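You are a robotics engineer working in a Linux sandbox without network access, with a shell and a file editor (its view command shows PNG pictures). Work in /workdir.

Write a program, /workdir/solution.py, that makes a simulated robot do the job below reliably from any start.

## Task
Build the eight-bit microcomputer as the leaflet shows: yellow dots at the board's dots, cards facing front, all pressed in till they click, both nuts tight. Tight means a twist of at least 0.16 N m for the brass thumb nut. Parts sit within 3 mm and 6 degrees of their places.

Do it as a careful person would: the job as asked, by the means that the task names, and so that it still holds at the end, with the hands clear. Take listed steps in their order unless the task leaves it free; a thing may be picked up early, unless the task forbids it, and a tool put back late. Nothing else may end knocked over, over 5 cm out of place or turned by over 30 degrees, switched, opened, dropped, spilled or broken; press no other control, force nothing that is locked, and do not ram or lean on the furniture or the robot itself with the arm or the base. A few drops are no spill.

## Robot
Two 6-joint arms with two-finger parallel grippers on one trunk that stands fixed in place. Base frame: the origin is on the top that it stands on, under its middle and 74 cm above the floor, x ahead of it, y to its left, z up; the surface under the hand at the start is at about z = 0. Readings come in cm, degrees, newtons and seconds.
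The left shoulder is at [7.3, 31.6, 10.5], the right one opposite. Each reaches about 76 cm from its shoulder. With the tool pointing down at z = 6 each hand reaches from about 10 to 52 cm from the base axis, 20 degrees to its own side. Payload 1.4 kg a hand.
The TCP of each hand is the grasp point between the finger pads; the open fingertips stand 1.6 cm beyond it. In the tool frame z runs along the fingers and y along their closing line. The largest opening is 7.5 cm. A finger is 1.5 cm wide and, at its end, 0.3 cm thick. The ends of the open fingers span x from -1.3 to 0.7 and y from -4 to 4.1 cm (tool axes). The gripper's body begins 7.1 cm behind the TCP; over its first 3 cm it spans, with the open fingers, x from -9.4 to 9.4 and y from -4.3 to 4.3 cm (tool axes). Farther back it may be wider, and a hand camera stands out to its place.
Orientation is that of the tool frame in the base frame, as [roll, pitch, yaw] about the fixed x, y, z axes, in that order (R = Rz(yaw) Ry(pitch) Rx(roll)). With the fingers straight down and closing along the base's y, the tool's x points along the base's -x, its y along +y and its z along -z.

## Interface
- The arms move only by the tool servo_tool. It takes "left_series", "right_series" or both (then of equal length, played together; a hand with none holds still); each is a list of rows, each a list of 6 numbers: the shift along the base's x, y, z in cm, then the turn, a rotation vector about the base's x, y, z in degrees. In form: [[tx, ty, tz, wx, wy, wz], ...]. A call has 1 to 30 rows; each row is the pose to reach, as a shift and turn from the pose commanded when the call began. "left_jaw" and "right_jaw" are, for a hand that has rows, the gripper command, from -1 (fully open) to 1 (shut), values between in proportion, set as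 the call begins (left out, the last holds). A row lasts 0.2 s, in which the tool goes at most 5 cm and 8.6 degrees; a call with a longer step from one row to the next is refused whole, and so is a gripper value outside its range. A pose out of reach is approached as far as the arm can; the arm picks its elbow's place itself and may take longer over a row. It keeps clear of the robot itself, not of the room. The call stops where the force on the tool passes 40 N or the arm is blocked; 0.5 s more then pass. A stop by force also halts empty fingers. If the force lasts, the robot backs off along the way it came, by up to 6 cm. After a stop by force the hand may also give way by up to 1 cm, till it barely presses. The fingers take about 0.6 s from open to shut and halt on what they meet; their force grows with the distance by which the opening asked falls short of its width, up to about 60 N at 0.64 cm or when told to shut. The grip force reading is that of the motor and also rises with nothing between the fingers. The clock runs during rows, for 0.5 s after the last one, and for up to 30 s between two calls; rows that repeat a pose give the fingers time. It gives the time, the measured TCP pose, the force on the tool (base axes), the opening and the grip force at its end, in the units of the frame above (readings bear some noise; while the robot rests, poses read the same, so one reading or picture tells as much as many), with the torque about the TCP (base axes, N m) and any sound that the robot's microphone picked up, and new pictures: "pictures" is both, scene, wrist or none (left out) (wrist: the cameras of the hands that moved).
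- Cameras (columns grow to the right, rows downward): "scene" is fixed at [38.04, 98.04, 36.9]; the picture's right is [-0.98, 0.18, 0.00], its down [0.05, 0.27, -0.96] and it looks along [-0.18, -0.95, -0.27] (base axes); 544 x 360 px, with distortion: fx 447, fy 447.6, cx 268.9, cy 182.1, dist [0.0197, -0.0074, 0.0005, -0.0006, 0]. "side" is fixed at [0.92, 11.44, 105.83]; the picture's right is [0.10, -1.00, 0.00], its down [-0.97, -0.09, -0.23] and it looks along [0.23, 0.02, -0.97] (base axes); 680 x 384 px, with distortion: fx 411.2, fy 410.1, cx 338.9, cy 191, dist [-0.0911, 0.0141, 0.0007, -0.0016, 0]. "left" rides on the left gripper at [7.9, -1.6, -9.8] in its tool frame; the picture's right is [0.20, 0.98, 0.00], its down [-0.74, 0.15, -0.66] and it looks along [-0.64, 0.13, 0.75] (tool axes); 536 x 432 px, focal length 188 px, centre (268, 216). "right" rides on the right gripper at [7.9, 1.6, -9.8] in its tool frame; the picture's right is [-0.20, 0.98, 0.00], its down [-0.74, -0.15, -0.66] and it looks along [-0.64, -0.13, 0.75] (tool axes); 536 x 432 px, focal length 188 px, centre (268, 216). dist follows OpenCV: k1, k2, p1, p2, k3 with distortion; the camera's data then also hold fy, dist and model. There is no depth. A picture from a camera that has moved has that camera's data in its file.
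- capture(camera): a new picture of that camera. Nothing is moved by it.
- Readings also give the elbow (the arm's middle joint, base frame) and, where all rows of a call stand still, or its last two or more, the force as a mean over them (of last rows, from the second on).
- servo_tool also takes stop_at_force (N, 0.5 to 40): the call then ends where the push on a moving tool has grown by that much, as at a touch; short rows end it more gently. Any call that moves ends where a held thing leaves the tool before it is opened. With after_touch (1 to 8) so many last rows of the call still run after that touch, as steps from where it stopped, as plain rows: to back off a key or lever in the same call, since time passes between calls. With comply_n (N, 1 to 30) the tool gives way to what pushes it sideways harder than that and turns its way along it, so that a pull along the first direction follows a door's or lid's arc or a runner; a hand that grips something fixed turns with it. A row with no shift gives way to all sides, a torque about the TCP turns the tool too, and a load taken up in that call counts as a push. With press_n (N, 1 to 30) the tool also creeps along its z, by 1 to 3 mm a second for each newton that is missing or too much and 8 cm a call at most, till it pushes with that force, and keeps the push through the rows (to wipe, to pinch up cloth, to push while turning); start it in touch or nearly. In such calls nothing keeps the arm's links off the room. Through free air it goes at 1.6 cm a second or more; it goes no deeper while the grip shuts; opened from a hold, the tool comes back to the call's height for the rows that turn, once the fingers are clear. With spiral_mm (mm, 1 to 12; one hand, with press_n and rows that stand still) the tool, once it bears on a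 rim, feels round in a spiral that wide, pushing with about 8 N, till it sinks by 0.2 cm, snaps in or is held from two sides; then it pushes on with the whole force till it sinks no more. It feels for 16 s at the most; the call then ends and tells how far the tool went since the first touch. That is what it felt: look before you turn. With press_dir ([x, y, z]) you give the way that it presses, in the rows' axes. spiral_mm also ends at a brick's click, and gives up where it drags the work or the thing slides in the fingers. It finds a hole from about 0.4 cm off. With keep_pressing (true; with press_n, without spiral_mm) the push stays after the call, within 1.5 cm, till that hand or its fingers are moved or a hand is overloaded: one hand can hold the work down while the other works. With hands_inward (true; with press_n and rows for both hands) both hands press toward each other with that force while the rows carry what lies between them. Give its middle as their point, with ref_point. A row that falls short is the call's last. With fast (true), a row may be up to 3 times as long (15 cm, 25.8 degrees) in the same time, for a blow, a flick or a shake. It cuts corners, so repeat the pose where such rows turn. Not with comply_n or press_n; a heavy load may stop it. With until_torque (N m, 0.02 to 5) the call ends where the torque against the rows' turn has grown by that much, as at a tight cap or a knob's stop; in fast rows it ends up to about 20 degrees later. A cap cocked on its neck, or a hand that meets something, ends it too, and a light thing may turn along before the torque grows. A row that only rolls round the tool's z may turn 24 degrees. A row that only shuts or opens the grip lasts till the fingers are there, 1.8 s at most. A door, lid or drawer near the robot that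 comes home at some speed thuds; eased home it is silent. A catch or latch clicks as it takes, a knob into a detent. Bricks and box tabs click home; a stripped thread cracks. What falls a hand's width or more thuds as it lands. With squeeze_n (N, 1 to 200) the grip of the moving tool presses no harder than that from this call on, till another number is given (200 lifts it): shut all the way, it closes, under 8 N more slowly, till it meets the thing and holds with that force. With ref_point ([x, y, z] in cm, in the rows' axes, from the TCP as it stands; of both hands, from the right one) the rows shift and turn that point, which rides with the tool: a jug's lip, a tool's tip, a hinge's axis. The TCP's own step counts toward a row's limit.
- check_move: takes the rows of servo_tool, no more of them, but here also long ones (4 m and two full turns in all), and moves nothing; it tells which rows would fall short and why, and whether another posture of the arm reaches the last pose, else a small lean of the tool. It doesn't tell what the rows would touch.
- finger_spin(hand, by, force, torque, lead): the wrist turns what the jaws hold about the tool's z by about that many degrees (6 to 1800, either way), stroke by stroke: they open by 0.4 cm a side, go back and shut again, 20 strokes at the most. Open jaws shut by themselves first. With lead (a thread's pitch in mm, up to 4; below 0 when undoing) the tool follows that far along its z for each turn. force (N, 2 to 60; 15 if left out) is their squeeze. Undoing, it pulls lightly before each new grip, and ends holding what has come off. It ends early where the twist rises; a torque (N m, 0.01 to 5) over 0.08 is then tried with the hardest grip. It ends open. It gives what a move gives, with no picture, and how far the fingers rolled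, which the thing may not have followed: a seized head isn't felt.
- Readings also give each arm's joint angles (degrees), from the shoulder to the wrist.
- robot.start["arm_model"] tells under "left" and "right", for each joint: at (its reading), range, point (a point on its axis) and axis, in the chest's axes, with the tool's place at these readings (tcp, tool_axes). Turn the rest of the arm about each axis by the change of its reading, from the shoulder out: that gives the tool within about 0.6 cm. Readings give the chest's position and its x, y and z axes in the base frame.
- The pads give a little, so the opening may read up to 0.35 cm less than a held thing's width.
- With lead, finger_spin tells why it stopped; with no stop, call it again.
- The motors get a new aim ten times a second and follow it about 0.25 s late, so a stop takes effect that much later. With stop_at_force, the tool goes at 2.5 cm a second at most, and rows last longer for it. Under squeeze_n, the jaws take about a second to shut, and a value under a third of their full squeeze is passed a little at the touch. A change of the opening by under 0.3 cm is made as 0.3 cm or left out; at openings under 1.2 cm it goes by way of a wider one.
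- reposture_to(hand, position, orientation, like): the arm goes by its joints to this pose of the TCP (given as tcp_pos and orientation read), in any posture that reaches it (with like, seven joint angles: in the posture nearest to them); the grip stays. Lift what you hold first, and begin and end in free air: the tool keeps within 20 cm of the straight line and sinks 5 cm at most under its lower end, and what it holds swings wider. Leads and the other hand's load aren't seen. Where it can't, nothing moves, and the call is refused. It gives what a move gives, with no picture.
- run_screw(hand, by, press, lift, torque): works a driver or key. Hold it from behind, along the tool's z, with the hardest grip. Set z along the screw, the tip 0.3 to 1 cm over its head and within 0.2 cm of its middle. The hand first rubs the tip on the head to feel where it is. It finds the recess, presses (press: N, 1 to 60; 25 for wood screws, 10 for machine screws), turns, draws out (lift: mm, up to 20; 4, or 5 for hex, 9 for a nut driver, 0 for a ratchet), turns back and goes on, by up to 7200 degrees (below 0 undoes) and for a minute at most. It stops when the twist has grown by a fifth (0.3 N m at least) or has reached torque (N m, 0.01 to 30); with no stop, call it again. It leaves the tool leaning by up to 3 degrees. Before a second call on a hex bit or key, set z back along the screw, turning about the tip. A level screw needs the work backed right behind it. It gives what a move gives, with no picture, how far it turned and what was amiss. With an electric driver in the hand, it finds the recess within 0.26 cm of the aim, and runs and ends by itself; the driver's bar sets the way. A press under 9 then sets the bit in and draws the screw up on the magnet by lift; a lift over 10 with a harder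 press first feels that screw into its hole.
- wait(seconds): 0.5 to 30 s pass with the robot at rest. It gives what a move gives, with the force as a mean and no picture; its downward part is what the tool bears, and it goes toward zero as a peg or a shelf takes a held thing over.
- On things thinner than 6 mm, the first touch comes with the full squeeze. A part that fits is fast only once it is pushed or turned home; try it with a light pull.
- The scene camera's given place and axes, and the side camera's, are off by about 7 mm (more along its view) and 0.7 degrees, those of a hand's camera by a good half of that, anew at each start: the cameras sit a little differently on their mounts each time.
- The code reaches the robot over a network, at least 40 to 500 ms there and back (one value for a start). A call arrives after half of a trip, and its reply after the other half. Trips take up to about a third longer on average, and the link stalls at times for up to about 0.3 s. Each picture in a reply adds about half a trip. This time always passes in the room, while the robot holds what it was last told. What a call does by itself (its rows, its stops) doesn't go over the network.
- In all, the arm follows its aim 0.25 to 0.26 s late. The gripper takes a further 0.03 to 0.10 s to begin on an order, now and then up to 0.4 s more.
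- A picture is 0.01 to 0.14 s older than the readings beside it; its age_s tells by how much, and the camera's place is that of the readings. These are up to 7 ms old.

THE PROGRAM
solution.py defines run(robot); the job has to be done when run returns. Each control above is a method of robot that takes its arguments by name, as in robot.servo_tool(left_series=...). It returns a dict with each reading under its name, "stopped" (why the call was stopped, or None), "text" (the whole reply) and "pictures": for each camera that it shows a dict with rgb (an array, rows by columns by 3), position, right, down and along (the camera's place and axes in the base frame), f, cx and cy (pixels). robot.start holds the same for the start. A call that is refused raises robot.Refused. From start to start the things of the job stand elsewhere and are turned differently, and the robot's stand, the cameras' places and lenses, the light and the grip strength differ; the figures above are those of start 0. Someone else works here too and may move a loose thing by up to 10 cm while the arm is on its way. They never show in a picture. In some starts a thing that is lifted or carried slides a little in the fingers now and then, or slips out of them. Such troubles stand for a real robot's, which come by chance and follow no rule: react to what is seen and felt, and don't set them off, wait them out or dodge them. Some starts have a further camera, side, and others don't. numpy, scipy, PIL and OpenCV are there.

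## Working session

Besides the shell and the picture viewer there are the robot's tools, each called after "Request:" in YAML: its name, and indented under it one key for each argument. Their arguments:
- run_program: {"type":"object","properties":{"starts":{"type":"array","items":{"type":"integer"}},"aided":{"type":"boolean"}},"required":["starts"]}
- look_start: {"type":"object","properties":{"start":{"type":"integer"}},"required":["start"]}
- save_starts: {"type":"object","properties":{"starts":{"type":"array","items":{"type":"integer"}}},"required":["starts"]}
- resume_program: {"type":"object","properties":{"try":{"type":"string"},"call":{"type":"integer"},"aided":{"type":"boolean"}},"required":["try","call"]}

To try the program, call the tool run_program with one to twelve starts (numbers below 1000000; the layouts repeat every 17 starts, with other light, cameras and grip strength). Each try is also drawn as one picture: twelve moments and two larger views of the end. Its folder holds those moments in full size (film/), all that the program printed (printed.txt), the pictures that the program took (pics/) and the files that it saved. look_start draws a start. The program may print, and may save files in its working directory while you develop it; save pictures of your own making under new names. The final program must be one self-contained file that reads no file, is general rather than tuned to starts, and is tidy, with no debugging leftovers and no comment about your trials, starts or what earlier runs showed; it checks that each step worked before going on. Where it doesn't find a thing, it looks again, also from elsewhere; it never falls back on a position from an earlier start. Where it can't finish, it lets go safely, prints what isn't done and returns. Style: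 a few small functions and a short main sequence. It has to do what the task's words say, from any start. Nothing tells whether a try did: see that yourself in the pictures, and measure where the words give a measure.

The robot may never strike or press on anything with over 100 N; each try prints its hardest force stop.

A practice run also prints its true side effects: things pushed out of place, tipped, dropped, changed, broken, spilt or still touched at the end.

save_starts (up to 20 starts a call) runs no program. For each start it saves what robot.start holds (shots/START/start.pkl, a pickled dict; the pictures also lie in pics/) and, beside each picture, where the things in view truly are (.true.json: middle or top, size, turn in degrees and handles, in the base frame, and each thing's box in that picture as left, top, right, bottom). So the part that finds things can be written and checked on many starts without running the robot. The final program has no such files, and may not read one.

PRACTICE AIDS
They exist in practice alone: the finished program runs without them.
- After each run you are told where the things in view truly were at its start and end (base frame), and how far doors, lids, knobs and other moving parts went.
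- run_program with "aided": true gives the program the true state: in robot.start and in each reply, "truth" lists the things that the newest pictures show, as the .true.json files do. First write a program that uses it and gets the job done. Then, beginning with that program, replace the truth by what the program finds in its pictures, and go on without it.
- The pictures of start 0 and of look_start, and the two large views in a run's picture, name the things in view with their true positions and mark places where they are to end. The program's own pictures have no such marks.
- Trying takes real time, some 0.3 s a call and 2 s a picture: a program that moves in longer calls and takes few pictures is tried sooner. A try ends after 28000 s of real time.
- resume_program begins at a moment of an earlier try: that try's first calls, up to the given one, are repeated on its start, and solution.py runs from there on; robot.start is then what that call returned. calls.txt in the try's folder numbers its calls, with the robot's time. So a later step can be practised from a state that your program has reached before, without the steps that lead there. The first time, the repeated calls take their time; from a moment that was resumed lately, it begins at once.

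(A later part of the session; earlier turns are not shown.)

Request:
run_program:
  starts: [102,103,104,105,107,108,109,113,114,116,117,118]
  aided: true

```text
start 102: the program ran to its end; ended at 4164 s after 1688 calls; force stops 0; side effects: none; picture: runs/030_start102/film.png
truly, at the start (base frame, cm): green main board middle [38.1, 14.7, 4.9], turned -89.0 degrees; hold-down bar middle [38.1, 32.6, 0.5], turned -96.0 degrees; white processor chip middle [29.2, -10.0, 0.8], turned -89.0 degrees; black memory chip middle [19.8, -17.1, 0.8], turned -89.0 degrees; black memory chip middle [24.4, -9.8, 0.8], turned -89.0 degrees; grey window chip middle [14.8, -10.0, 0.8], turned -89.0 degrees; purple timer chip middle [24.6, -17.0, 0.8], turned -89.0 degrees; silver clock module middle [29.4, -17.4, 0.9], turned -89.0 degrees; blue relay middle [15.0, -17.2, 1.3], turned -89.0 degrees; red circuit card middle [30.4, 45.1, 3.9], turned -75.0 degrees; yellow circuit card middle [22.3, 42.9, 3.9], turned -75.0 degrees; blue circuit card middle [38.5, 47.3, 3.9], turned -75.0 degrees; white circuit card middle [34.5, 46.2, 3.9], turned -75.0 degrees; black circuit card middle [26.4, 44.0, 3.9], turned -75.0 degrees; brass thumb nut middle [34.2, -16.5, 1.1], turned -89.0 degrees; brass thumb nut middle [34.0, -9.3, 1.1], turned -89.0 degrees
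truly, at the end (base frame, cm): green main board middle [38.1, 14.7, 4.9], turned -89.0 degrees; hold-down bar middle [38.0, 20.8, 8.5], turned -89.0 degrees; white processor chip middle [44.4, 9.0, 1.9], turned -89.0 degrees; black memory chip middle [40.4, 11.7, 1.9], turned -89.0 degrees; black memory chip middle [40.5, 5.9, 1.9], turned -89.0 degrees; grey window chip middle [36.4, 11.6, 1.9], turned -89.0 degrees; purple timer chip middle [36.5, 5.8, 1.9], turned -89.0 degrees; silver clock module middle [32.2, 11.6, 1.9], turned -89.0 degrees; blue relay middle [32.3, 5.8, 2.4], turned -88.0 degrees; red circuit card middle [43.2, 21.0, 4.9], turned -89.0 degrees; yellow circuit card middle [40.6, 21.0, 4.9], turned -89.0 degrees; blue circuit card middle [38.0, 20.9, 4.9], turned -89.0 degrees; white circuit card middle [35.4, 20.8, 4.9], turned -89.0 degrees; black circuit card middle [32.8, 20.7, 4.9], turned -89.0 degrees; brass thumb nut middle [29.8, 20.7, 9.7], turned 20.0 degrees; brass thumb nut middle [46.2, 21.1, 9.7], turned -48.0 degrees

start 103: the program ran to its end; ended at 2942 s after 1374 calls; force stops 0; side effects: none; picture: runs/030_start103/film.png
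truly, at the start (base frame, cm): green main board middle [28.7, 2.4, 4.9], turned -93.0 degrees; hold-down bar middle [49.0, 20.5, 0.5], turned -5.0 degrees; white processor chip middle [42.6, -18.8, 0.8], turned -90.0 degrees; black memory chip middle [33.0, -25.5, 0.8], turned -90.0 degrees; black memory chip middle [37.8, -18.4, 0.8], turned -90.0 degrees; grey window chip middle [28.2, -18.3, 0.8], turned -90.0 degrees; purple timer chip middle [37.8, -25.6, 0.8], turned -90.0 degrees; silver clock module middle [42.6, -26.2, 0.9], turned -90.0 degrees; blue relay middle [28.2, -25.5, 1.3], turned -90.0 degrees; red circuit card middle [27.6, 37.0, 3.9], turned -102.0 degrees; yellow circuit card middle [19.3, 38.8, 3.9], turned -102.0 degrees; blue circuit card middle [35.8, 35.2, 3.9], turned -102.0 degrees; white circuit card middle [31.7, 36.1, 3.9], turned -102.0 degrees; black circuit card middle [23.4, 37.9, 3.9], turned -102.0 degrees; brass thumb nut middle [47.4, -25.4, 1.1], turned -90.0 degrees; brass thumb nut middle [47.4, -18.2, 1.1], turned -90.0 degrees
truly, at the end (base frame, cm): green main board middle [28.8, 2.4, 4.9], turned -93.0 degrees; hold-down bar middle [29.1, 8.5, 8.5], turned 87.0 degrees; white processor chip middle [34.7, -3.7, 1.9], turned -93.0 degrees; black memory chip middle [30.5, -6.5, 1.9], turned -92.0 degrees; black memory chip middle [30.8, -0.7, 1.9], turned -93.0 degrees; grey window chip middle [26.8, -0.5, 1.9], turned -93.0 degrees; purple timer chip middle [26.5, -6.3, 1.9], turned -92.0 degrees; silver clock module middle [22.6, -0.3, 1.9], turned -93.0 degrees; blue relay middle [22.3, -6.1, 2.4], turned -93.0 degrees; red circuit card middle [34.3, 8.3, 4.9], turned -93.0 degrees; yellow circuit card middle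 [31.7, 8.4, 4.9], turned -93.0 degrees; blue circuit card middle [29.1, 8.5, 4.9], turned -93.0 degrees; white circuit card middle [26.5, 8.7, 4.9], turned -92.0 degrees; black circuit card middle [23.9, 8.8, 4.9], turned -92.0 degrees; brass thumb nut middle [37.3, 8.2, 9.7], turned -178.0 degrees; brass thumb nut middle [20.9, 9.0, 9.7], turned 65.0 degrees

start 104: the program ran to its end; ended at 2629 s after 1288 calls; force stops 0; side effects: none; picture: runs/030_start104/film.png
truly, at the start (base frame, cm): green main board middle [34.6, 16.1, 4.9], turned -90.0 degrees; hold-down bar middle [16.8, 19.6, 0.5], turned -174.0 degrees; white processor chip middle [33.1, -9.3, 0.8], turned -93.0 degrees; black memory chip middle [23.2, -15.7, 0.8], turned -93.0 degrees; black memory chip middle [28.3, -8.7, 0.8], turned -93.0 degrees; grey window chip middle [18.7, -8.3, 0.8], turned -93.0 degrees; purple timer chip middle [28.0, -15.9, 0.8], turned -93.0 degrees; silver clock module middle [32.8, -16.7, 0.9], turned -93.0 degrees; blue relay middle [18.4, -15.5, 1.3], turned -93.0 degrees; red circuit card middle [32.6, 40.0, 3.9], turned -86.0 degrees; yellow circuit card middle [24.2, 39.4, 3.9], turned -86.0 degrees; blue circuit card middle [40.9, 40.7, 3.9], turned -86.0 degrees; white circuit card middle [36.7, 40.3, 3.9], turned -86.0 degrees; black circuit card middle [28.4, 39.7, 3.9], turned -86.0 degrees; brass thumb nut middle [37.6, -16.1, 1.1], turned -93.0 degrees; brass thumb nut middle [37.9, -8.9, 1.1], turned -93.0 degrees
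truly, at the end (base frame, cm): green main board middle [34.7, 16.2, 4.9], turned -90.0 degrees; hold-down bar middle [34.7, 22.3, 8.5], turned -90.0 degrees; white processor chip middle [40.9, 10.4, 1.9], turned -90.0 degrees; black memory chip middle [36.9, 13.2, 1.9], turned -90.0 degrees; black memory chip middle [36.9, 7.4, 1.9], turned -89.0 degrees; grey window chip middle [32.9, 13.2, 1.9], turned -90.0 degrees; purple timer chip middle [32.9, 7.4, 1.9], turned -90.0 degrees; silver clock module middle [28.7, 13.1, 1.9], turned -90.0 degrees; blue relay middle [28.7, 7.3, 2.4], turned -90.0 degrees; red circuit card middle [39.9, 22.3, 4.9], turned -90.0 degrees; yellow circuit card middle [37.3, 22.3, 4.9], turned -90.0 degrees; blue circuit card middle [34.7, 22.3, 4.9], turned -90.0 degrees; white circuit card middle [32.1, 22.3, 4.9], turned -90.0 degrees; black circuit card middle [29.5, 22.3, 4.9], turned -90.0 degrees; brass thumb nut middle [26.5, 22.3, 9.7], turned -22.0 degrees; brass thumb nut middle [42.9, 22.4, 9.7], turned 46.0 degrees

start 105: the program ran to its end; ended at 3235 s after 1429 calls; force stops 0; side effects: none; picture: runs/030_start105/film.png
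truly, at the start (base frame, cm): green main board middle [35.2, 3.7, 4.9], turned -10.0 degrees; hold-down bar middle [28.9, 24.8, 0.5], turned -94.0 degrees; white processor chip middle [40.5, -17.7, 0.8], turned -95.0 degrees; black memory chip middle [30.3, -23.6, 0.8], turned -95.0 degrees; black memory chip middle [35.7, -16.8, 0.8], turned -95.0 degrees; grey window chip middle [26.2, -16.0, 0.8], turned -95.0 degrees; purple timer chip middle [35.1, -24.0, 0.8], turned -95.0 degrees; silver clock module middle [39.8, -25.0, 0.9], turned -95.0 degrees; blue relay middle [25.5, -23.2, 1.3], turned -95.0 degrees; red circuit card middle [27.0, 36.4, 3.9], turned -82.0 degrees; yellow circuit card middle [18.7, 35.2, 3.9], turned -82.0 degrees; blue circuit card middle [35.3, 37.5, 3.9], turned -82.0 degrees; white circuit card middle [31.2, 36.9, 3.9], turned -82.0 degrees; black circuit card middle [22.8, 35.8, 3.9], turned -82.0 degrees; brass thumb nut middle [44.7, -24.7, 1.1], turned -95.0 degrees; brass thumb nut middle [45.3, -17.5, 1.1], turned -95.0 degrees
truly, at the end (base frame, cm): green main board middle [35.2, 3.8, 4.9], turned -10.0 degrees; hold-down bar middle [29.2, 4.9, 8.5], turned 170.0 degrees; white processor chip middle [42.0, 8.9, 1.9], turned -10.0 degrees; black memory chip middle [44.3, 4.4, 1.9], turned -10.0 degrees; black memory chip middle [38.6, 5.4, 1.9], turned -10.0 degrees; grey window chip middle [37.9, 1.5, 1.9], turned -10.0 degrees; purple timer chip middle [43.6, 0.5, 1.9], turned -10.0 degrees; silver clock module middle [37.1, -2.6, 1.9], turned -10.0 degrees; blue relay middle [42.8, -3.7, 2.4], turned -11.0 degrees; red circuit card middle [30.0, 10.0, 4.9], turned -10.0 degrees; yellow circuit card middle [29.6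, 7.4, 4.9], turned -10.0 degrees; blue circuit card middle [29.1, 4.9, 4.9], turned -10.0 degrees; white circuit card middle [28.6, 2.3, 4.9], turned -10.0 degrees; black circuit card middle [28.3, -0.3, 4.9], turned -10.0 degrees; brass thumb nut middle [27.7, -3.2, 9.7], turned -170.0 degrees; brass thumb nut middle [30.6, 13.0, 9.7], turned -153.0 degrees

start 107: the program ran to its end; ended at 2840 s after 1365 calls; force stops 0; side effects: none; picture: runs/030_start107/film.png
truly, at the start (base frame, cm): green main board middle [23.0, 14.2, 4.9], turned -88.0 degrees; hold-down bar middle [29.8, 30.4, 0.5], turned -88.0 degrees; white processor chip middle [34.0, -7.5, 0.8], turned -90.0 degrees; black memory chip middle [24.5, -14.4, 0.8], turned -90.0 degrees; black memory chip middle [29.2, -7.2, 0.8], turned -90.0 degrees; grey window chip middle [19.6, -7.2, 0.8], turned -90.0 degrees; purple timer chip middle [29.3, -14.4, 0.8], turned -90.0 degrees; silver clock module middle [34.1, -14.9, 0.9], turned -90.0 degrees; blue relay middle [19.7, -14.4, 1.3], turned -90.0 degrees; red circuit card middle [28.0, 43.1, 3.9], turned -108.0 degrees; yellow circuit card middle [20.0, 45.8, 3.9], turned -108.0 degrees; blue circuit card middle [36.0, 40.5, 3.9], turned -108.0 degrees; white circuit card middle [32.0, 41.8, 3.9], turned -108.0 degrees; black circuit card middle [24.0, 44.4, 3.9], turned -108.0 degrees; brass thumb nut middle [38.9, -14.1, 1.1], turned -90.0 degrees; brass thumb nut middle [38.8, -6.9, 1.1], turned -90.0 degrees
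truly, at the end (base frame, cm): green main board middle [23.1, 14.2, 4.9], turned -88.0 degrees; hold-down bar middle [22.9, 20.4, 8.5], turned -88.0 degrees; white processor chip middle [29.5, 8.7, 1.9], turned -88.0 degrees; black memory chip middle [25.4, 11.3, 1.9], turned -88.0 degrees; black memory chip middle [25.6, 5.5, 1.9], turned -88.0 degrees; grey window chip middle [21.4, 11.2, 1.9], turned -89.0 degrees; purple timer chip middle [21.6, 5.4, 1.9], turned -88.0 degrees; silver clock module middle [17.2, 11.0, 1.9], turned -88.0 degrees; blue relay middle [17.4, 5.2, 2.4], turned -88.0 degrees; red circuit card middle [28.1, 20.6, 4.9], turned -88.0 degrees; yellow circuit card middle [25.5, 20.5, 4.9], turned -88.0 degrees; blue circuit card middle [22.9, 20.5, 4.9], turned -88.0 degrees; white circuit card middle [20.3, 20.3, 4.9], turned -88.0 degrees; black circuit card middle [17.7, 20.2, 4.9], turned -88.0 degrees; brass thumb nut middle [14.7, 20.1, 9.7], turned -145.0 degrees; brass thumb nut middle [31.1, 20.7, 9.7], turned -81.0 degrees

start 108: the program ran to its end; ended at 3244 s after 1577 calls; force stops 0; side effects: none; picture: runs/030_start108/film.png
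truly, at the start (base frame, cm): green main board middle [25.3, 15.7, 4.9], turned 180.0 degrees; hold-down bar middle [28.9, 53.0, 0.5], turned -81.0 degrees; white processor chip middle [32.7, -6.7, 0.8], turned -77.0 degrees; black memory chip middle [24.9, -15.5, 0.8], turned -77.0 degrees; black memory chip middle [27.9, -7.4, 0.8], turned -77.0 degrees; grey window chip middle [18.6, -9.5, 0.8], turned -77.0 degrees; purple timer chip middle [29.5, -14.4, 0.8], turned -77.0 degrees; silver clock module middle [34.3, -13.9, 0.9], turned -77.0 degrees; blue relay middle [20.2, -16.5, 1.3], turned -77.0 degrees; red circuit card middle [35.3, 39.0, 3.9], turned -110.0 degrees; yellow circuit card middle [27.4, 41.9, 3.9], turned -110.0 degrees; blue circuit card middle [43.2, 36.1, 3.9], turned -110.0 degrees; white circuit card middle [39.3, 37.5, 3.9], turned -110.0 degrees; black circuit card middle [31.4, 40.4, 3.9], turned -110.0 degrees; brass thumb nut middle [38.9, -12.1, 1.1], turned -77.0 degrees; brass thumb nut middle [37.3, -5.1, 1.1], turned -77.0 degrees
truly, at the end (base frame, cm): green main board middle [25.4, 15.7, 4.9], turned -180.0 degrees; hold-down bar middle [31.6, 15.8, 8.5], turned -180.0 degrees; white processor chip middle [19.6, 9.5, 1.9], turned -180.0 degrees; black memory chip middle [16.6, 13.5, 1.9], turned -180.0 degrees; black memory chip middle [22.4, 13.5, 1.9], turned -180.0 degrees; grey window chip middle [22.4, 17.5, 1.9], turned -180.0 degrees; purple timer chip middle [16.6, 17.5, 1.9], turned 180.0 degrees; silver clock module middle [22.4, 21.7, 1.9], turned 179.0 degrees; blue relay middle [16.6, 21.7, 2.4], turned -180.0 degrees; red circuit card middle [31.6, 10.5, 4.9], turned 180.0 degrees; yellow circuit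 card middle [31.6, 13.1, 4.9], turned 180.0 degrees; blue circuit card middle [31.6, 15.7, 4.9], turned 180.0 degrees; white circuit card middle [31.6, 18.3, 4.9], turned 180.0 degrees; black circuit card middle [31.6, 20.9, 4.9], turned 180.0 degrees; brass thumb nut middle [31.6, 7.5, 9.7], turned -159.0 degrees; brass thumb nut middle [31.6, 23.9, 9.7], turned -22.0 degrees

start 109: the program ran to its end; ended at 2481 s after 1230 calls; force stops 0; side effects: none; picture: runs/030_start109/film.png
truly, at the start (base frame, cm): green main board middle [31.0, 21.5, 4.9], turned 14.0 degrees; hold-down bar middle [38.1, 38.9, 0.5], turned -76.0 degrees; white processor chip middle [29.0, -0.2, 0.8], turned -89.0 degrees; black memory chip middle [19.6, -7.3, 0.8], turned -89.0 degrees; black memory chip middle [24.2, 0.0, 0.8], turned -89.0 degrees; grey window chip middle [14.6, -0.2, 0.8], turned -89.0 degrees; purple timer chip middle [24.4, -7.1, 0.8], turned -89.0 degrees; silver clock module middle [29.2, -7.6, 0.9], turned -89.0 degrees; blue relay middle [14.8, -7.4, 1.3], turned -89.0 degrees; red circuit card middle [19.8, 54.3, 3.9], turned -78.0 degrees; yellow circuit card middle [11.6, 52.6, 3.9], turned -78.0 degrees; blue circuit card middle [28.1, 56.0, 3.9], turned -78.0 degrees; white circuit card middle [24.0, 55.2, 3.9], turned -78.0 degrees; black circuit card middle [15.7, 53.4, 3.9], turned -78.0 degrees; brass thumb nut middle [33.9, -6.7, 1.1], turned -89.0 degrees; brass thumb nut middle [33.8, 0.5, 1.1], turned -89.0 degrees
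truly, at the end (base frame, cm): green main board middle [31.1, 21.5, 4.9], turned 14.0 degrees; hold-down bar middle [25.0, 20.0, 8.5], turned -166.0 degrees; white processor chip middle [35.2, 29.0, 1.9], turned 15.0 degrees; black memory chip middle [33.5, 24.4, 1.9], turned 15.0 degrees; black memory chip middle [39.1, 25.8, 1.9], turned 14.0 degrees; grey window chip middle [34.5, 20.5, 1.9], turned 15.0 degrees; purple timer chip middle [40.1, 22.0, 1.9], turned 14.0 degrees; silver clock module middle [35.5, 16.5, 1.9], turned 15.0 degrees; blue relay middle [41.1, 17.9, 2.4], turned 14.0 degrees; red circuit card middle [23.8, 25.0, 4.9], turned 15.0 degrees; yellow circuit card middle [24.5, 22.5, 4.9], turned 15.0 degrees; blue circuit card middle [25.1, 20.0, 4.9], turned 15.0 degrees; white circuit card middle [25.7, 17.4, 4.9], turned 14.0 degrees; black circuit card middle [26.4, 14.9, 4.9], turned 14.0 degrees; brass thumb nut middle [23.1, 27.9, 9.7], turned 23.0 degrees; brass thumb nut middle [27.1, 12.0, 9.7], turned -20.0 degrees

start 113: the program ran to its end; ended at 3002 s after 1239 calls; force stops 0; side effects: none; picture: runs/030_start113/film.png
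truly, at the start (base frame, cm): green main board middle [34.0, 25.0, 4.9], turned -153.0 degrees; hold-down bar middle [24.6, 45.0, 0.5], turned -95.0 degrees; white processor chip middle [31.2, 2.4, 0.8], turned -88.0 degrees; black memory chip middle [21.8, -4.8, 0.8], turned -88.0 degrees; black memory chip middle [26.3, 2.6, 0.8], turned -88.0 degrees; grey window chip middle [16.8, 2.2, 0.8], turned -88.0 degrees; purple timer chip middle [26.6, -4.6, 0.8], turned -88.0 degrees; silver clock module middle [31.5, -5.0, 0.9], turned -88.0 degrees; blue relay middle [17.1, -5.0, 1.3], turned -88.0 degrees; red circuit card middle [31.2, 56.6, 3.9], turned -76.0 degrees; yellow circuit card middle [23.0, 54.5, 3.9], turned -76.0 degrees; blue circuit card middle [39.3, 58.7, 3.9], turned -76.0 degrees; white circuit card middle [35.2, 57.6, 3.9], turned -76.0 degrees; black circuit card middle [27.1, 55.5, 3.9], turned -76.0 degrees; brass thumb nut middle [36.2, -4.0, 1.1], turned -88.0 degrees; brass thumb nut middle [35.9, 3.2, 1.1], turned -88.0 degrees
truly, at the end (base frame, cm): green main board middle [34.0, 25.1, 4.9], turned -153.0 degrees; hold-down bar middle [39.6, 27.9, 8.5], turned -152.0 degrees; white processor chip middle [31.7, 16.9, 1.9], turned -152.0 degrees; black memory chip middle [32.4, 21.8, 1.9], turned -153.0 degrees; black memory chip middle [27.2, 19.1, 1.9], turned -152.0 degrees; grey window chip middle [30.6, 25.3, 1.9], turned -153.0 degrees; purple timer chip middle [25.4, 22.6, 1.9], turned -152.0 degrees; silver clock module middle [28.6, 29.0, 1.9], turned -153.0 degrees; blue relay middle [23.5, 26.4, 2.4], turned -152.0 degrees; red circuit card middle [41.9, 23.4, 4.9], turned -153.0 degrees; yellow circuit card middle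 [40.8, 25.7, 4.9], turned -153.0 degrees; blue circuit card middle [39.5, 28.0, 4.9], turned -153.0 degrees; white circuit card middle [38.3, 30.3, 4.9], turned -153.0 degrees; black circuit card middle [37.2, 32.6, 4.9], turned -153.0 degrees; brass thumb nut middle [43.3, 20.7, 9.7], turned -91.0 degrees; brass thumb nut middle [35.8, 35.2, 9.7], turned 35.0 degrees

start 114: the program ran to its end; ended at 2661 s after 1319 calls; force stops 0; side effects: none; picture: runs/030_start114/film.png
truly, at the start (base frame, cm): green main board middle [37.3, -5.2, 4.9], turned -79.0 degrees; hold-down bar middle [15.6, 21.1, 0.5], turned -177.0 degrees; white processor chip middle [33.8, -30.8, 0.8], turned -93.0 degrees; black memory chip middle [23.9, -37.1, 0.8], turned -93.0 degrees; black memory chip middle [29.0, -30.2, 0.8], turned -93.0 degrees; grey window chip middle [19.4, -29.7, 0.8], turned -93.0 degrees; purple timer chip middle [28.7, -37.3, 0.8], turned -93.0 degrees; silver clock module middle [33.4, -38.2, 0.9], turned -93.0 degrees; blue relay middle [19.1, -36.9, 1.3], turned -93.0 degrees; red circuit card middle [41.9, 25.0, 3.9], turned -75.0 degrees; yellow circuit card middle [33.8, 22.8, 3.9], turned -75.0 degrees; blue circuit card middle [50.0, 27.1, 3.9], turned -75.0 degrees; white circuit card middle [45.9, 26.0, 3.9], turned -75.0 degrees; black circuit card middle [37.8, 23.9, 3.9], turned -75.0 degrees; brass thumb nut middle [38.3, -37.6, 1.1], turned -93.0 degrees; brass thumb nut middle [38.6, -30.4, 1.1], turned -93.0 degrees
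truly, at the end (base frame, cm): green main board middle [37.3, -5.2, 4.9], turned -79.0 degrees; hold-down bar middle [36.1, 0.9, 8.5], turned 101.0 degrees; white processor chip middle [44.5, -9.6, 1.9], turned -79.0 degrees; black memory chip middle [40.1, -7.7, 1.9], turned -79.0 degrees; black memory chip middle [41.2, -13.4, 1.9], turned -79.0 degrees; grey window chip middle [36.2, -8.5, 1.9], turned -79.0 degrees; purple timer chip middle [37.3, -14.2, 1.9], turned -79.0 degrees; silver clock module middle [32.0, -9.3, 1.9], turned -80.0 degrees; blue relay middle [33.2, -15.0, 2.4], turned -78.0 degrees; red circuit card middle [41.2, 1.9, 4.9], turned -79.0 degrees; yellow circuit card middle [38.6, 1.4, 4.9], turned -79.0 degrees; blue circuit card middle [36.1, 0.9, 4.9], turned -79.0 degrees; white circuit card middle [33.5, 0.4, 4.9], turned -79.0 degrees; black circuit card middle [31.0, -0.2, 4.9], turned -79.0 degrees; brass thumb nut middle [44.1, 2.5, 9.7], turned 152.0 degrees; brass thumb nut middle [28.1, -0.7, 9.9], turned -31.0 degrees

start 116: the program ran to its end; ended at 983 s after 352 calls; force stops 0; side effects: none; picture: runs/030_start116/film.png
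truly, at the start (base frame, cm): green main board middle [34.0, 1.2, 4.9], turned 101.0 degrees; hold-down bar middle [8.8, 12.2, 0.5], turned -19.0 degrees; white processor chip middle [36.2, -23.5, 0.8], turned -93.0 degrees; black memory chip middle [26.2, -29.7, 0.8], turned -93.0 degrees; black memory chip middle [31.4, -22.8, 0.8], turned -93.0 degrees; grey window chip middle [21.8, -22.3, 0.8], turned -93.0 degrees; purple timer chip middle [31.0, -30.0, 0.8], turned -93.0 degrees; silver clock module middle [35.8, -30.9, 0.9], turned -93.0 degrees; blue relay middle [21.4, -29.5, 1.3], turned -93.0 degrees; red circuit card middle [28.7, 27.8, 3.9], turned -117.0 degrees; yellow circuit card middle [21.2, 31.6, 3.9], turned -117.0 degrees; blue circuit card middle [36.2, 24.0, 3.9], turned -117.0 degrees; white circuit card middle [32.5, 25.9, 3.9], turned -117.0 degrees; black circuit card middle [25.0, 29.7, 3.9], turned -117.0 degrees; brass thumb nut middle [40.6, -30.3, 1.1], turned -93.0 degrees; brass thumb nut middle [41.0, -23.1, 1.1], turned -93.0 degrees
truly, at the end (base frame, cm): green main board middle [33.5, 1.5, 4.9], turned 99.0 degrees; hold-down bar middle [8.8, 12.2, 0.5], turned -19.0 degrees; white processor chip middle [22.3, -12.3, 0.4], turned -1.0 degrees; black memory chip middle [26.2, -29.7, 0.8], turned -93.0 degrees; black memory chip middle [31.4, -22.8, 0.8], turned -93.0 degrees; grey window chip middle [21.8, -22.3, 0.8], turned -93.0 degrees; purple timer chip middle [31.0, -30.0, 0.8], turned -93.0 degrees; silver clock module middle [35.8, -30.8, 0.9], turned -93.0 degrees; blue relay middle [21.5, -29.4, 1.3], turned -93.0 degrees; red circuit card middle [28.7, 27.8, 3.9], turned -117.0 degrees; yellow circuit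 card middle [21.2, 31.6, 3.9], turned -117.0 degrees; blue circuit card middle [36.2, 24.0, 3.9], turned -117.0 degrees; white circuit card middle [32.5, 25.9, 3.9], turned -117.0 degrees; black circuit card middle [25.0, 29.7, 3.9], turned -117.0 degrees; brass thumb nut middle [40.6, -30.3, 1.1], turned -93.0 degrees; brass thumb nut middle [41.0, -23.1, 1.1], turned -93.0 degrees
Stopped: the processor is not where it should be. Not fitted: processor, first memory chip, second memory chip, window chip, timer, clock, relay, red card, yellow card, blue card, white card, black card, bar, back nut, front nut.

start 117: the program ran to its end; ended at 3347 s after 1365 calls; force stops 0; side effects: none; picture: runs/030_start117/film.png
truly, at the start (base frame, cm): green main board middle [29.6, 12.9, 4.9], turned -19.0 degrees; hold-down bar middle [31.0, 34.0, 0.5], turned -100.0 degrees; white processor chip middle [26.7, -10.1, 0.8], turned -96.0 degrees; black memory chip middle [16.5, -15.9, 0.8], turned -96.0 degrees; black memory chip middle [22.0, -9.2, 0.8], turned -96.0 degrees; grey window chip middle [12.4, -8.3, 0.8], turned -96.0 degrees; purple timer chip middle [21.3, -16.4, 0.8], turned -96.0 degrees; silver clock module middle [26.0, -17.4, 0.9], turned -96.0 degrees; blue relay middle [11.7, -15.5, 1.3], turned -96.0 degrees; red circuit card middle [28.4, 46.6, 3.9], turned -76.0 degrees; yellow circuit card middle [20.3, 44.6, 3.9], turned -76.0 degrees; blue circuit card middle [36.6, 48.6, 3.9], turned -76.0 degrees; white circuit card middle [32.5, 47.6, 3.9], turned -76.0 degrees; black circuit card middle [24.3, 45.6, 3.9], turned -76.0 degrees; brass thumb nut middle [30.8, -17.1, 1.1], turned -96.0 degrees; brass thumb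 nut middle [31.5, -9.9, 1.1], turned -96.0 degrees
truly, at the end (base frame, cm): green main board middle [29.6, 12.9, 4.9], turned -19.0 degrees; hold-down bar middle [23.8, 15.0, 8.5], turned 160.0 degrees; white processor chip middle [37.2, 16.9, 1.9], turned -20.0 degrees; black memory chip middle [38.7, 12.1, 1.9], turned -19.0 degrees; black memory chip middle [33.2, 14.0, 1.9], turned -19.0 degrees; grey window chip middle [31.9, 10.2, 1.9], turned -19.0 degrees; purple timer chip middle [37.4, 8.3, 1.9], turned -19.0 degrees; silver clock module middle [30.5, 6.3, 1.9], turned -19.0 degrees; blue relay middle [36.0, 4.4, 2.4], turned -19.0 degrees; red circuit card middle [25.5, 19.9, 4.9], turned -19.0 degrees; yellow circuit card middle [24.6, 17.4, 4.9], turned -19.0 degrees; blue circuit card middle [23.8, 15.0, 4.9], turned -19.0 degrees; white circuit card middle [23.0, 12.5, 4.9], turned -19.0 degrees; black circuit card middle [22.1, 10.0, 4.9], turned -19.0 degrees; brass thumb nut middle [26.5, 22.7, 9.7], turned -94.0 degrees; brass thumb nut middle [21.1, 7.2, 9.7], turned -47.0 degrees

start 118: the program ran to its end; ended at 2864 s after 1348 calls; force stops 0; side effects: none; picture: runs/030_start118/film.png
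truly, at the start (base frame, cm): green main board middle [23.1, -5.9, 4.9], turned -8.0 degrees; hold-down bar middle [32.0, 14.0, 0.5], turned 92.0 degrees; white processor chip middle [30.8, -25.7, 0.8], turned -83.0 degrees; black memory chip middle [22.1, -33.6, 0.8], turned -83.0 degrees; black memory chip middle [26.0, -25.8, 0.8], turned -83.0 degrees; grey window chip middle [16.5, -27.0, 0.8], turned -83.0 degrees; purple timer chip middle [26.8, -33.0, 0.8], turned -83.0 degrees; silver clock module middle [31.7, -33.0, 0.9], turned -83.0 degrees; blue relay middle [17.3, -34.1, 1.3], turned -83.0 degrees; red circuit card middle [35.0, 26.1, 3.9], turned -94.0 degrees; yellow circuit card middle [26.6, 26.7, 3.9], turned -94.0 degrees; blue circuit card middle [43.4, 25.5, 3.9], turned -94.0 degrees; white circuit card middle [39.2, 25.8, 3.9], turned -94.0 degrees; black circuit card middle [30.8, 26.4, 3.9], turned -94.0 degrees; brass thumb nut middle [36.4, -31.6, 1.1], turned -83.0 degrees; brass thumb nut middle [35.5, -24.5, 1.1], turned -83.0 degrees
truly, at the end (base frame, cm): green main board middle [23.1, -5.8, 4.9], turned -8.0 degrees; hold-down bar middle [17.0, -5.0, 8.5], turned -8.0 degrees; white processor chip middle [29.8, -0.5, 1.9], turned -9.0 degrees; black memory chip middle [26.4, -4.1, 1.9], turned -9.0 degrees; black memory chip middle [32.1, -4.9, 1.9], turned -9.0 degrees; grey window chip middle [25.8, -8.1, 1.9], turned -9.0 degrees; purple timer chip middle [31.6, -8.9, 1.9], turned -8.0 degrees; silver clock module middle [25.2, -12.2, 1.9], turned -8.0 degrees; blue relay middle [31.0, -13.0, 2.4], turned -8.0 degrees; red circuit card middle [17.8, 0.2, 4.9], turned -8.0 degrees; yellow circuit card middle [17.4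, -2.4, 4.9], turned -9.0 degrees; blue circuit card middle [17.0, -5.0, 4.9], turned -8.0 degrees; white circuit card middle [16.6, -7.5, 4.9], turned -8.0 degrees; black circuit card middle [16.3, -10.1, 4.9], turned -8.0 degrees; brass thumb nut middle [18.2, 3.2, 9.7], turned 91.0 degrees; brass thumb nut middle [15.8, -13.1, 9.7], turned -165.0 degrees
```

```bash
cd /workdir; grep -E "SETBACK" runs/030_*/log.txt | cut -c1-200; echo; grep -n "FIT front" runs/030_start114/log.txt; tail -50 runs/030_start114/log.txt | cut -c1-150
```

```text
runs/030_start102/log.txt:[1122] SETBACK the bar does not enter
runs/030_start103/log.txt:[499] SETBACK the relay is not where it should be
runs/030_start104/log.txt:[444] SETBACK the relay is not where it should be
runs/030_start105/log.txt:[401] SETBACK the right arm was stopped in row 4 (right hand): the arm was blocked (hand on something outside); the commanded pose is now the measured one
runs/030_start108/log.txt:[362] SETBACK the left arm fell short
runs/030_start108/log.txt:[457] SETBACK the left arm fell short
runs/030_start109/log.txt:[167] SETBACK the second memory chip is not where it should be
runs/030_start114/log.txt:[122] SETBACK the first memory chip is not where it should be
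runs/030_start116/log.txt:[74] SETBACK something is in the right arm's way
runs/030_start116/log.txt:[121] SETBACK something is in the right arm's way
runs/030_start116/log.txt:[167] SETBACK something is in the right arm's way
runs/030_start116/log.txt:[211] SETBACK something is in the right arm's way
runs/030_start116/log.txt:[251] SETBACK something is in the right arm's way
runs/030_start116/log.txt:[292] SETBACK something is in the right arm's way
runs/030_start116/log.txt:[346] SETBACK the processor is not where it should be
runs/030_start117/log.txt:[466] SETBACK the left arm fell short
runs/030_start117/log.txt:[468] SETBACK in recover the left arm was stopped in row 2 (left hand): the arm was blocked (arm near the robot's body); the commanded pose is now the measured one
runs/030_start118/log.txt:[445] SETBACK the right arm fell short
runs/030_start118/log.txt:[461] SETBACK the right arm fell short
runs/030_start118/log.txt:[477] SETBACK the right arm fell short

811:[1164] FIT front nut real 2312 cpu 145
[1194]  gauge
[1199]     see board  w 0.18 q 0.30  [ 0.26  0.1  -0.03 -0.24 -0.06 -0.36]
[1199]     held w 0.13 q 0.24 moved 0.07 rel [-0.35  2.83  1.44 15.59] true [  -0.36    2.75    1.4  -164.      1.  ]
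[1201]    settle 2 [-0.03  0.09  0.08] [-0.17 -0.09  0.03] bias [-0.36 -0.42  0.92 -0.29 -0.31 -0.25]
[1202]     see board  w 0.18 q 0.30  [-0.18 -0.07  0.02  0.12 -0.04  0.24]
[1202]     held w 0.14 q 0.22 moved 0.09 rel [-0.02  2.87  0.67 14.71] true [   0.05    2.77    0.7  -165.      0.  ]
[1204]    push 2 [1.9 0.2 4.2] [ 0.01  0.01 -0.04]
[1205]     see board  w 0.17 q 0.30  [ 0.01  0.   -0.06 -0.02 -0.14 -0.01]
[1205]     held w 0.18 q 0.21 moved 0.04 rel [-0.01  2.77  0.   14.75] true [   0.15    2.75    0.   -165.      1.  ]
[1205]   landed [0.  2.8 0. ] miss [-0.01 -0.03  0.  ]
[1205]   height -0.00
[1209]     see board  w 0.18 q 0.31  [-0.05  0.02  0.13  0.25  0.16  0.05]
[1209]     held w 0.15 q 0.12 moved 0.00 rel [-0.29  0.24  1.95 14.81] true [  -0.15    0.16    1.9  -165.      1.  ]
[1215]    settle 6 [ 0.03 -0.01 -0.04] [-0.08 -0.15 -0.06] bias [-0.47 -0.46  0.21  0.13 -0.3  -0.47]
[1216]     see board  w 0.18 q 0.31  [-0.03 -0.11 -0.13 -0.19  0.03  0.02]
[1216]     held w 0.16 q 0.19 moved 0.05 rel [ 0.1   0.12  1.16 15.03] true [   0.22   -0.01    1.2  -165.      0.  ]
[1222]    settle 6 [ 0.06 -0.02 -0.06] [0.12 0.18 0.05] bias [-0.61 -0.72  0.48  0.13 -0.49 -0.6 ]
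[1223]     see board  w 0.18 q 0.31  [ 0.01  0.03 -0.03  0.02 -0.06  0.03]
[1223]     held w 0.13 q 0.16 moved 0.01 rel [ 0.03  0.04  1.09 14.93] true [   0.11   -0.09    1.1  -165.      1.  ]
[1225]    push 2 [ 0.7 -0.7  4.6] [ 0.04 -0.05 -0.02]
[1226]     see board  w 0.16 q 0.31  [ 0.1   0.02  0.04  0.07 -0.13  0.04]
[1226]     held w 0.15 q 0.23 moved 0.05 rel [-0.04  0.03  0.5  14.79] true [   0.03    0.03    0.5  -165.      0.  ]
[1226]   landed [0.  0.  0.8] miss [-0.04  0.03 -0.3 ]
[1229]  tighten
[1237]  strokes right 222 tilt 0
[1243]     see board  w 0.26 q 0.41 3 [ 0.14  0.24  0.08  0.16 -0.39  0.15]
[1245]    settle 2 [ 0.06  0.05 -0.04] [ 0.15 -0.15 -0.02] bias [-0.41 -0.42  0.34  0.38  0.19 -0.39]
[1246]     see board  w 0.24 q 0.41  [ 0.03 -0.11 -0.04 -0.13 -0.02 -0.13]
[1248]    grip 2.27 49.3
[1252]    turn 0.06 [-0.38 -1.54  0.62 -1.12 -1.06  0.55] 2.27
[1259]    settle 1 [ 0.05  0.02 -0.08] [ 0.22 -0.13 -0.14] bias [-0.41 -0.42  0.34  0.38  0.19 -0.39]
[1260]     see board  w 0.24 q 0.40  [-0.03 -0.02 -0.04 -0.08  0.07  0.04]
[1262]    grip 2.3 49.6
[1266]    turn 0.07 [-0.29 -1.78  0.53 -0.98 -0.77  0.9 ] 2.3
[1275]    settle 3 [0.01 0.01 0.17] [-0.02  0.06  0.1 ] bias [-0.25 -0.53  0.25  0.49  0.44 -0.04]
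[1276]     see board  w 0.24 q 0.40  [-0.    0.01  0.01  0.02 -0.05 -0.04]
[1278]    grip 2.24 48.5
[1282]    turn 0.08 [-0.43 -1.59  0.49 -1.01 -0.71  0.79] 2.24
[1289]    settle 1 [0.02 0.03 0.06] [ 0.12  0.13 -0.04] bias [-0.25 -0.53  0.25  0.49  0.44 -0.04]
[1290]     see board  w 0.24 q 0.39  [-0.03 -0.01  0.04  0.02  0.08  0.04]
[1292]    grip 2.21 48.7
[1296]    turn 0.06 [-0.45 -1.72  0.86 -1.31 -1.17  0.73] 2.21
[1303]    settle 1 [ 0.07 -0.01  0.06] [0.24 0.14 0.11] bias [-0.25 -0.53  0.25  0.49  0.44 -0.04]
[1304]     see board  w 0.24 q 0.40  [ 0.04 -0.01 -0.01 -0.03  0.02 -0.03]
[1306]    grip 2.27 46.6
[1307]   !! stopped in row 5 (right hand): the torque grew by the amount asked; the commanded pose is now the measured one []
[1307]    turn 0.04 [0. 0. 0. 0. 0. 0.] 2.27
[1308]    turn 0.57 [-0.26 -0.87 -1.87 -1.1   1.13  4.86] 2.27
[1311]  withdraw
[1319] END real 2644 cpu 156
```

```bash
cd /workdir && sed -n '/SURVEYED/,$p' runs/030_start116/log.txt | head -120 | cut -c1-190
```

```text
[50] SURVEYED [array([ 34.65,   1.19, 100.98]), array([ 29.42, -25.58,  84.58]), array([  29.1 ,   28.11, -117.98]), array([  9.37,  11.4 , 160.83])] [(0.0), (-8.4), (8.4), (4.2), (-4.2)]
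[50] FIT processor real 355 cpu 63
[55]  plan processor right tilt 5 [ 11.71  14.25 109.54  49.83  91.13  16.04] [ 23.  -9.   0.  -0.  -0. -90.] 7.9s
[58]     see tray  w 0.34 q 0.37 3 [-0.03 -0.26 -0.58 -0.27  0.35  0.44]
[58]     see processor  w 0.34 q 0.41 [ 0.02  0.01 -0.   -1.52]
[58]  grip
[60]     see tray  w 0.26 q 0.22  [-0.22 -0.12 -0.14 -0.73  0.75  0.74]
[60]     see processor  w 0.34 q 0.39 [ 0.04  0.01 -0.01  0.84]
[61]    settle 1 [ 0.13  0.13 -0.09] [-0.   -0.15  0.07] bias [0. 0. 0. 0. 0. 0.]
[62]   height 0.05
[64]    settle 2 [ 0.04  0.06 -0.06] [-0.12 -0.06 -0.03] bias [ 0.18 -0.28  0.3   0.2   0.19  0.21]
[65]     see processor  w 0.24 q 0.37 [-0.2  -0.01  0.   -0.22]
[66]    settle 1 [-0.07  0.03 -0.03] [ 0.21 -0.08  0.05] bias [ 0.18 -0.28  0.3   0.2   0.19  0.21]
[67]     see processor  w 0.26 q 0.40 [ 0.01 -0.06 -0.    0.42]
[69]    grip 5.11 30.8
[70]  set_down
[74] SETBACK something is in the right arm's way
[74]  recover
[82]   confirm board ['0.35/0.50', '0.35/0.50', '0.35/0.50', '0.10/0.06', '0.35/0.50'] [34.3   1.29  0.1   1.05  0.38 99.5 ]
[82]     see board  w 0.40 q 0.50 1 [-0.25 -0.27 -0.04 -0.26  0.14 -0.41]
[82]  set_down
[86]     see tray  w 0.29 q 0.29 3 [ 0.48 -0.06  0.18  0.69 -0.84 -0.07]
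[88]    settle 2 [ 0.04 -0.05 -0.03] [-0.   -0.03 -0.05] bias [-0.05 -0.45  0.27  0.27  0.17  0.  ]
[92] FIT processor real 451 cpu 69
[97]  plan processor right tilt 10 [ 8.81 29.2  93.39 64.48 87.13 14.61] [ 20. -12.   0.   0.   0.   0.] 4.9s
[100]     see tray  w 0.30 q 0.27 3 [-0.08  0.15  0.17  1.24  1.07  0.22]
[100]     see processor  w 0.35 q 0.43 [-0.06  0.01  0.    0.86]
[100]  grip
[102]     see tray  w 0.25 q 0.24  [-0.04  0.1   0.05 -0.46  0.01  0.  ]
[102]     see processor  w 0.30 q 0.42 [-0.   -0.03  0.   -1.13]
[103]    settle 1 [ 0.05 -0.05 -0.06] [-0.05 -0.09 -0.06] bias [-0.05 -0.45  0.27  0.27  0.17  0.  ]
[104]   height -0.16
[106]    settle 2 [ 0.01 -0.07  0.09] [0.13 0.11 0.13] bias [ 0.08 -0.43  0.4   0.34  0.23  0.29]
[107]     see processor  w 0.19 q 0.37 [-0.05  0.05  0.    0.68]
[109]    settle 2 [ 0.    0.   -0.04] [ 0.07  0.32 -0.29] bias [ 0.01  0.03 -0.3   0.8   0.   -0.2 ]
[110]     see processor  w 0.21 q 0.36 [-0.01 -0.04  0.   -0.67]
[112]    grip 5.11 30.8
[113]  set_down
[121] SETBACK something is in the right arm's way
[121]  recover
[130]   confirm board ['0.37/0.51', '0.37/0.51', '0.37/0.51', '0.37/0.51', '0.09/0.07'] [34.58  1.04  0.05  0.76  0.3  99.09]
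[130]     see board  w 0.42 q 0.52 1 [-0.1  -0.17 -0.01 -0.14  0.08 -0.05]
[130]  set_down
[134]     see tray  w 0.28 q 0.25 3 [ 0.07 -0.08 -0.05 -0.81 -0.38  0.3 ]
[136]    settle 2 [0.03 0.09 0.05] [-0.3  -0.03  0.04] bias [-0.1  -0.45  0.48  0.28 -0.16 -0.24]
[140] FIT processor real 554 cpu 76
[145]  plan processor right tilt 5 [ 11.99  14.91 109.73  48.39  92.1   16.64] [ 20. -12.   0.   0.   0.   0.] 4.6s
[148]     see tray  w 0.31 q 0.28 3 [ 0.01 -0.22 -0.2   0.27 -0.45 -0.72]
[148]     see processor  w 0.34 q 0.37 [-0.06  0.   -0.   -0.52]
[148]  grip
[150]     see tray  w 0.29 q 0.28  [-0.1   0.06  0.04 -0.07 -0.41 -0.11]
[150]     see processor  w 0.32 q 0.37 [ 0.01  0.02 -0.    1.71]
[151]    settle 1 [-0.07 -0.02  0.06] [-0.29  0.21 -0.18] bias [-0.1  -0.45  0.48  0.28 -0.16 -0.24]
[152]   height -0.07
[154]    settle 2 [ 0.06 -0.06  0.  ] [-0.17  0.    0.02] bias [-0.06 -0.34  0.13  0.32 -0.11 -0.03]
[155]     see processor  w 0.24 q 0.37 [-0.12 -0.06  0.   -0.13]
[156]    settle 1 [ 0.02 -0.02  0.09] [-0.15  0.08 -0.01] bias [-0.06 -0.34  0.13  0.32 -0.11 -0.03]
[157]     see processor  w 0.27 q 0.41 [-0.02 -0.01 -0.   -0.03]
[159]    grip 5.11 31.3
[160]  set_down
[167] SETBACK something is in the right arm's way
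[167]  recover
[175]   confirm board ['0.37/0.50', '0.09/0.09', '0.09/0.07', '0.37/0.50', '0.37/0.50'] [34.74  0.97  0.02  0.62  0.3  99.1 ]
[175]     see board  w 0.43 q 0.51 1 [-0.05 -0.12 -0.   -0.1   0.05 -0.04]
[175]  set_down
[179]     see tray  w 0.29 q 0.28 3 [ 0.26  0.    0.05 -0.19  0.25  0.77]
[182]    settle 3 [ 0.    0.01 -0.03] [ 0.11  0.22 -0.03] bias [ 0.04 -0.35  0.13  0.41  0.21  0.1 ]
[186] FIT processor real 659 cpu 83
[191]  plan processor right tilt 15 [ 13.54   6.65 119.69  37.28  95.21  18.67] [ 23.  -9.   0.  -0.  -0. -90.] 6.4s
[194]     see tray  w 0.29 q 0.27 3 [ 0.03 -0.1  -0.15  0.03 -0.56 -0.16]
[194]     see processor  w 0.36 q 0.39 [-0.03  0.09 -0.    0.4 ]
[194]  grip
[196]     see tray  w 0.28 q 0.29  [-0.11  0.14  0.01  0.09 -0.21 -0.17]
[196]     see processor  w 0.30 q 0.38 [-0.   -0.01 -0.    0.12]
[197]    settle 1 [ 0.05 -0.03  0.11] [0.31 0.09 0.22] bias [ 0.04 -0.35  0.13  0.41  0.21  0.1 ]
[198]   height -0.04
[199]    settle 1 [-0.07 -0.    0.04] [0.15 0.19 0.04] bias [ 0.04 -0.35  0.13  0.41  0.21  0.1 ]
[200]     see processor  w 0.27 q 0.40 [-0.11  0.12 -0.   -0.57]
[201]    settle 1 [ 0.02 -0.06  0.02] [ 0.25 -0.09  0.24] bias [ 0.04 -0.35  0.13  0.41  0.21  0.1 ]
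[202]     see processor  w 0.30 q 0.45 [ 0.01 -0.12 -0.    0.18]
[203]    settle 1 [0.02 0.04 0.08] [ 0.27  0.16 -0.06] bias [ 0.04 -0.35  0.13  0.41  0.21  0.1 ]
[204]     see processor  w 0.30 q 0.44 [0.01 0.02 0.   0.01]
[206]    grip 5.11 30.0
[207]  set_down
[211] SETBACK something is in the right arm's way
[211]  recover
[219]   confirm board ['0.36/0.51', '0.10/0.07', '0.09/0.07', '0.36/0.51', '0.36/0.51'] [34.87  0.96  0.02  0.58  0.24 98.97]
[219]     see board  w 0.42 q 0.51 1 [-0.05 -0.08 -0.   -0.08  0.04 -0.05]
[219]  set_down
[223]     see tray  w 0.27 q 0.26 3 [ 0.13 -0.04  0.02 -0.04  0.04  0.16]
[225]    settle 2 [-0.   -0.01  0.04] [-0.18 -0.19 -0.21] bias [-0.09 -0.65  0.4   0.05  0.02 -0.18]
[229] FIT processor real 760 cpu 91
[234]  plan processor right tilt 10 [ 8.95 29.79 92.58 64.62 86.64 14.06] [ 23.  -9.   0.  -0.  -0. -90.] 5.0s
[237]     see tray  w 0.31 q 0.30 3 [0.15 0.18 0.29 1.04 1.46 0.89]
[237]     see processor  w 0.37 q 0.48 [-0.01 -0.01 -0.   -0.67]
[237]  grip
[239]     see tray  w 0.26 q 0.26  [-0.09  0.09  0.01 -0.51  0.16 -0.1 ]
[239]     see processor  w 0.29 q 0.40 [-0.01 -0.01 -0.    0.07]
[240]    settle 1 [ 0.13 -0.04 -0.  ] [-0.33 -0.5   0.01] bias [-0.09 -0.65  0.4   0.05  0.02 -0.18]
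[241]   height -0.11
[243]    settle 2 [0.02 0.02 0.  ] [ 0.29 -0.12  0.01] bias [ 0.17 -0.24  0.29  0.22  0.2  -0.05]
[244]     see processor  w 0.22 q 0.39 [0.01 0.06 0.   0.81]
[246]    grip 5.11 30.3
[247]  set_down
[251] SETBACK something is in the right arm's way
[251]  recover
[259]   confirm board ['0.36/0.51', '0.36/0.51', '0.10/0.07', '0.10/0.07', '0.36/0.51'] [34.83  0.94 -0.01  0.35  0.25 98.47]
[259]     see board  w 0.41 q 0.51 1 [-0.02 -0.04  0.   -0.05  0.02 -0.01]
[259]  set_down
[263]     see tray  w 0.27 q 0.24 3 [ 0.02 -0.04 -0.06 -0.64 -0.48  0.26]
[265]    settle 2 [ 0.07 -0.09 -0.06] [ 0.07  0.34 -0.02] bias [-0.07 -0.04  0.1   0.53  0.01 -0.26]
[269] FIT processor real 844 cpu 98
[274]  plan processor right tilt 5 [ 11.92  15.48 109.05  48.55  92.09  17.37] [ 23.  -9.   0.  -0.  -0. -90.] 5.2s
[277]     see tray  w 0.32 q 0.31 3 [ 0.11 -0.2  -0.21  0.12 -0.08 -0.19]
[277]     see processor  w 0.36 q 0.44 [-0.    0.   -0.    1.14]
[277]  grip
[279]     see tray  w 0.29 q 0.29  [-0.14  0.04  0.11 -0.16 -0.47 -0.11]
[279]     see processor  w 0.30 q 0.33 [-0.   -0.04 -0.    0.25]
[280]    settle 1 [-0.06 -0.01 -0.03] [ 0.16  0.34 -0.41] bias [-0.07 -0.04  0.1   0.53  0.01 -0.26]
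[281]   height -0.12
```

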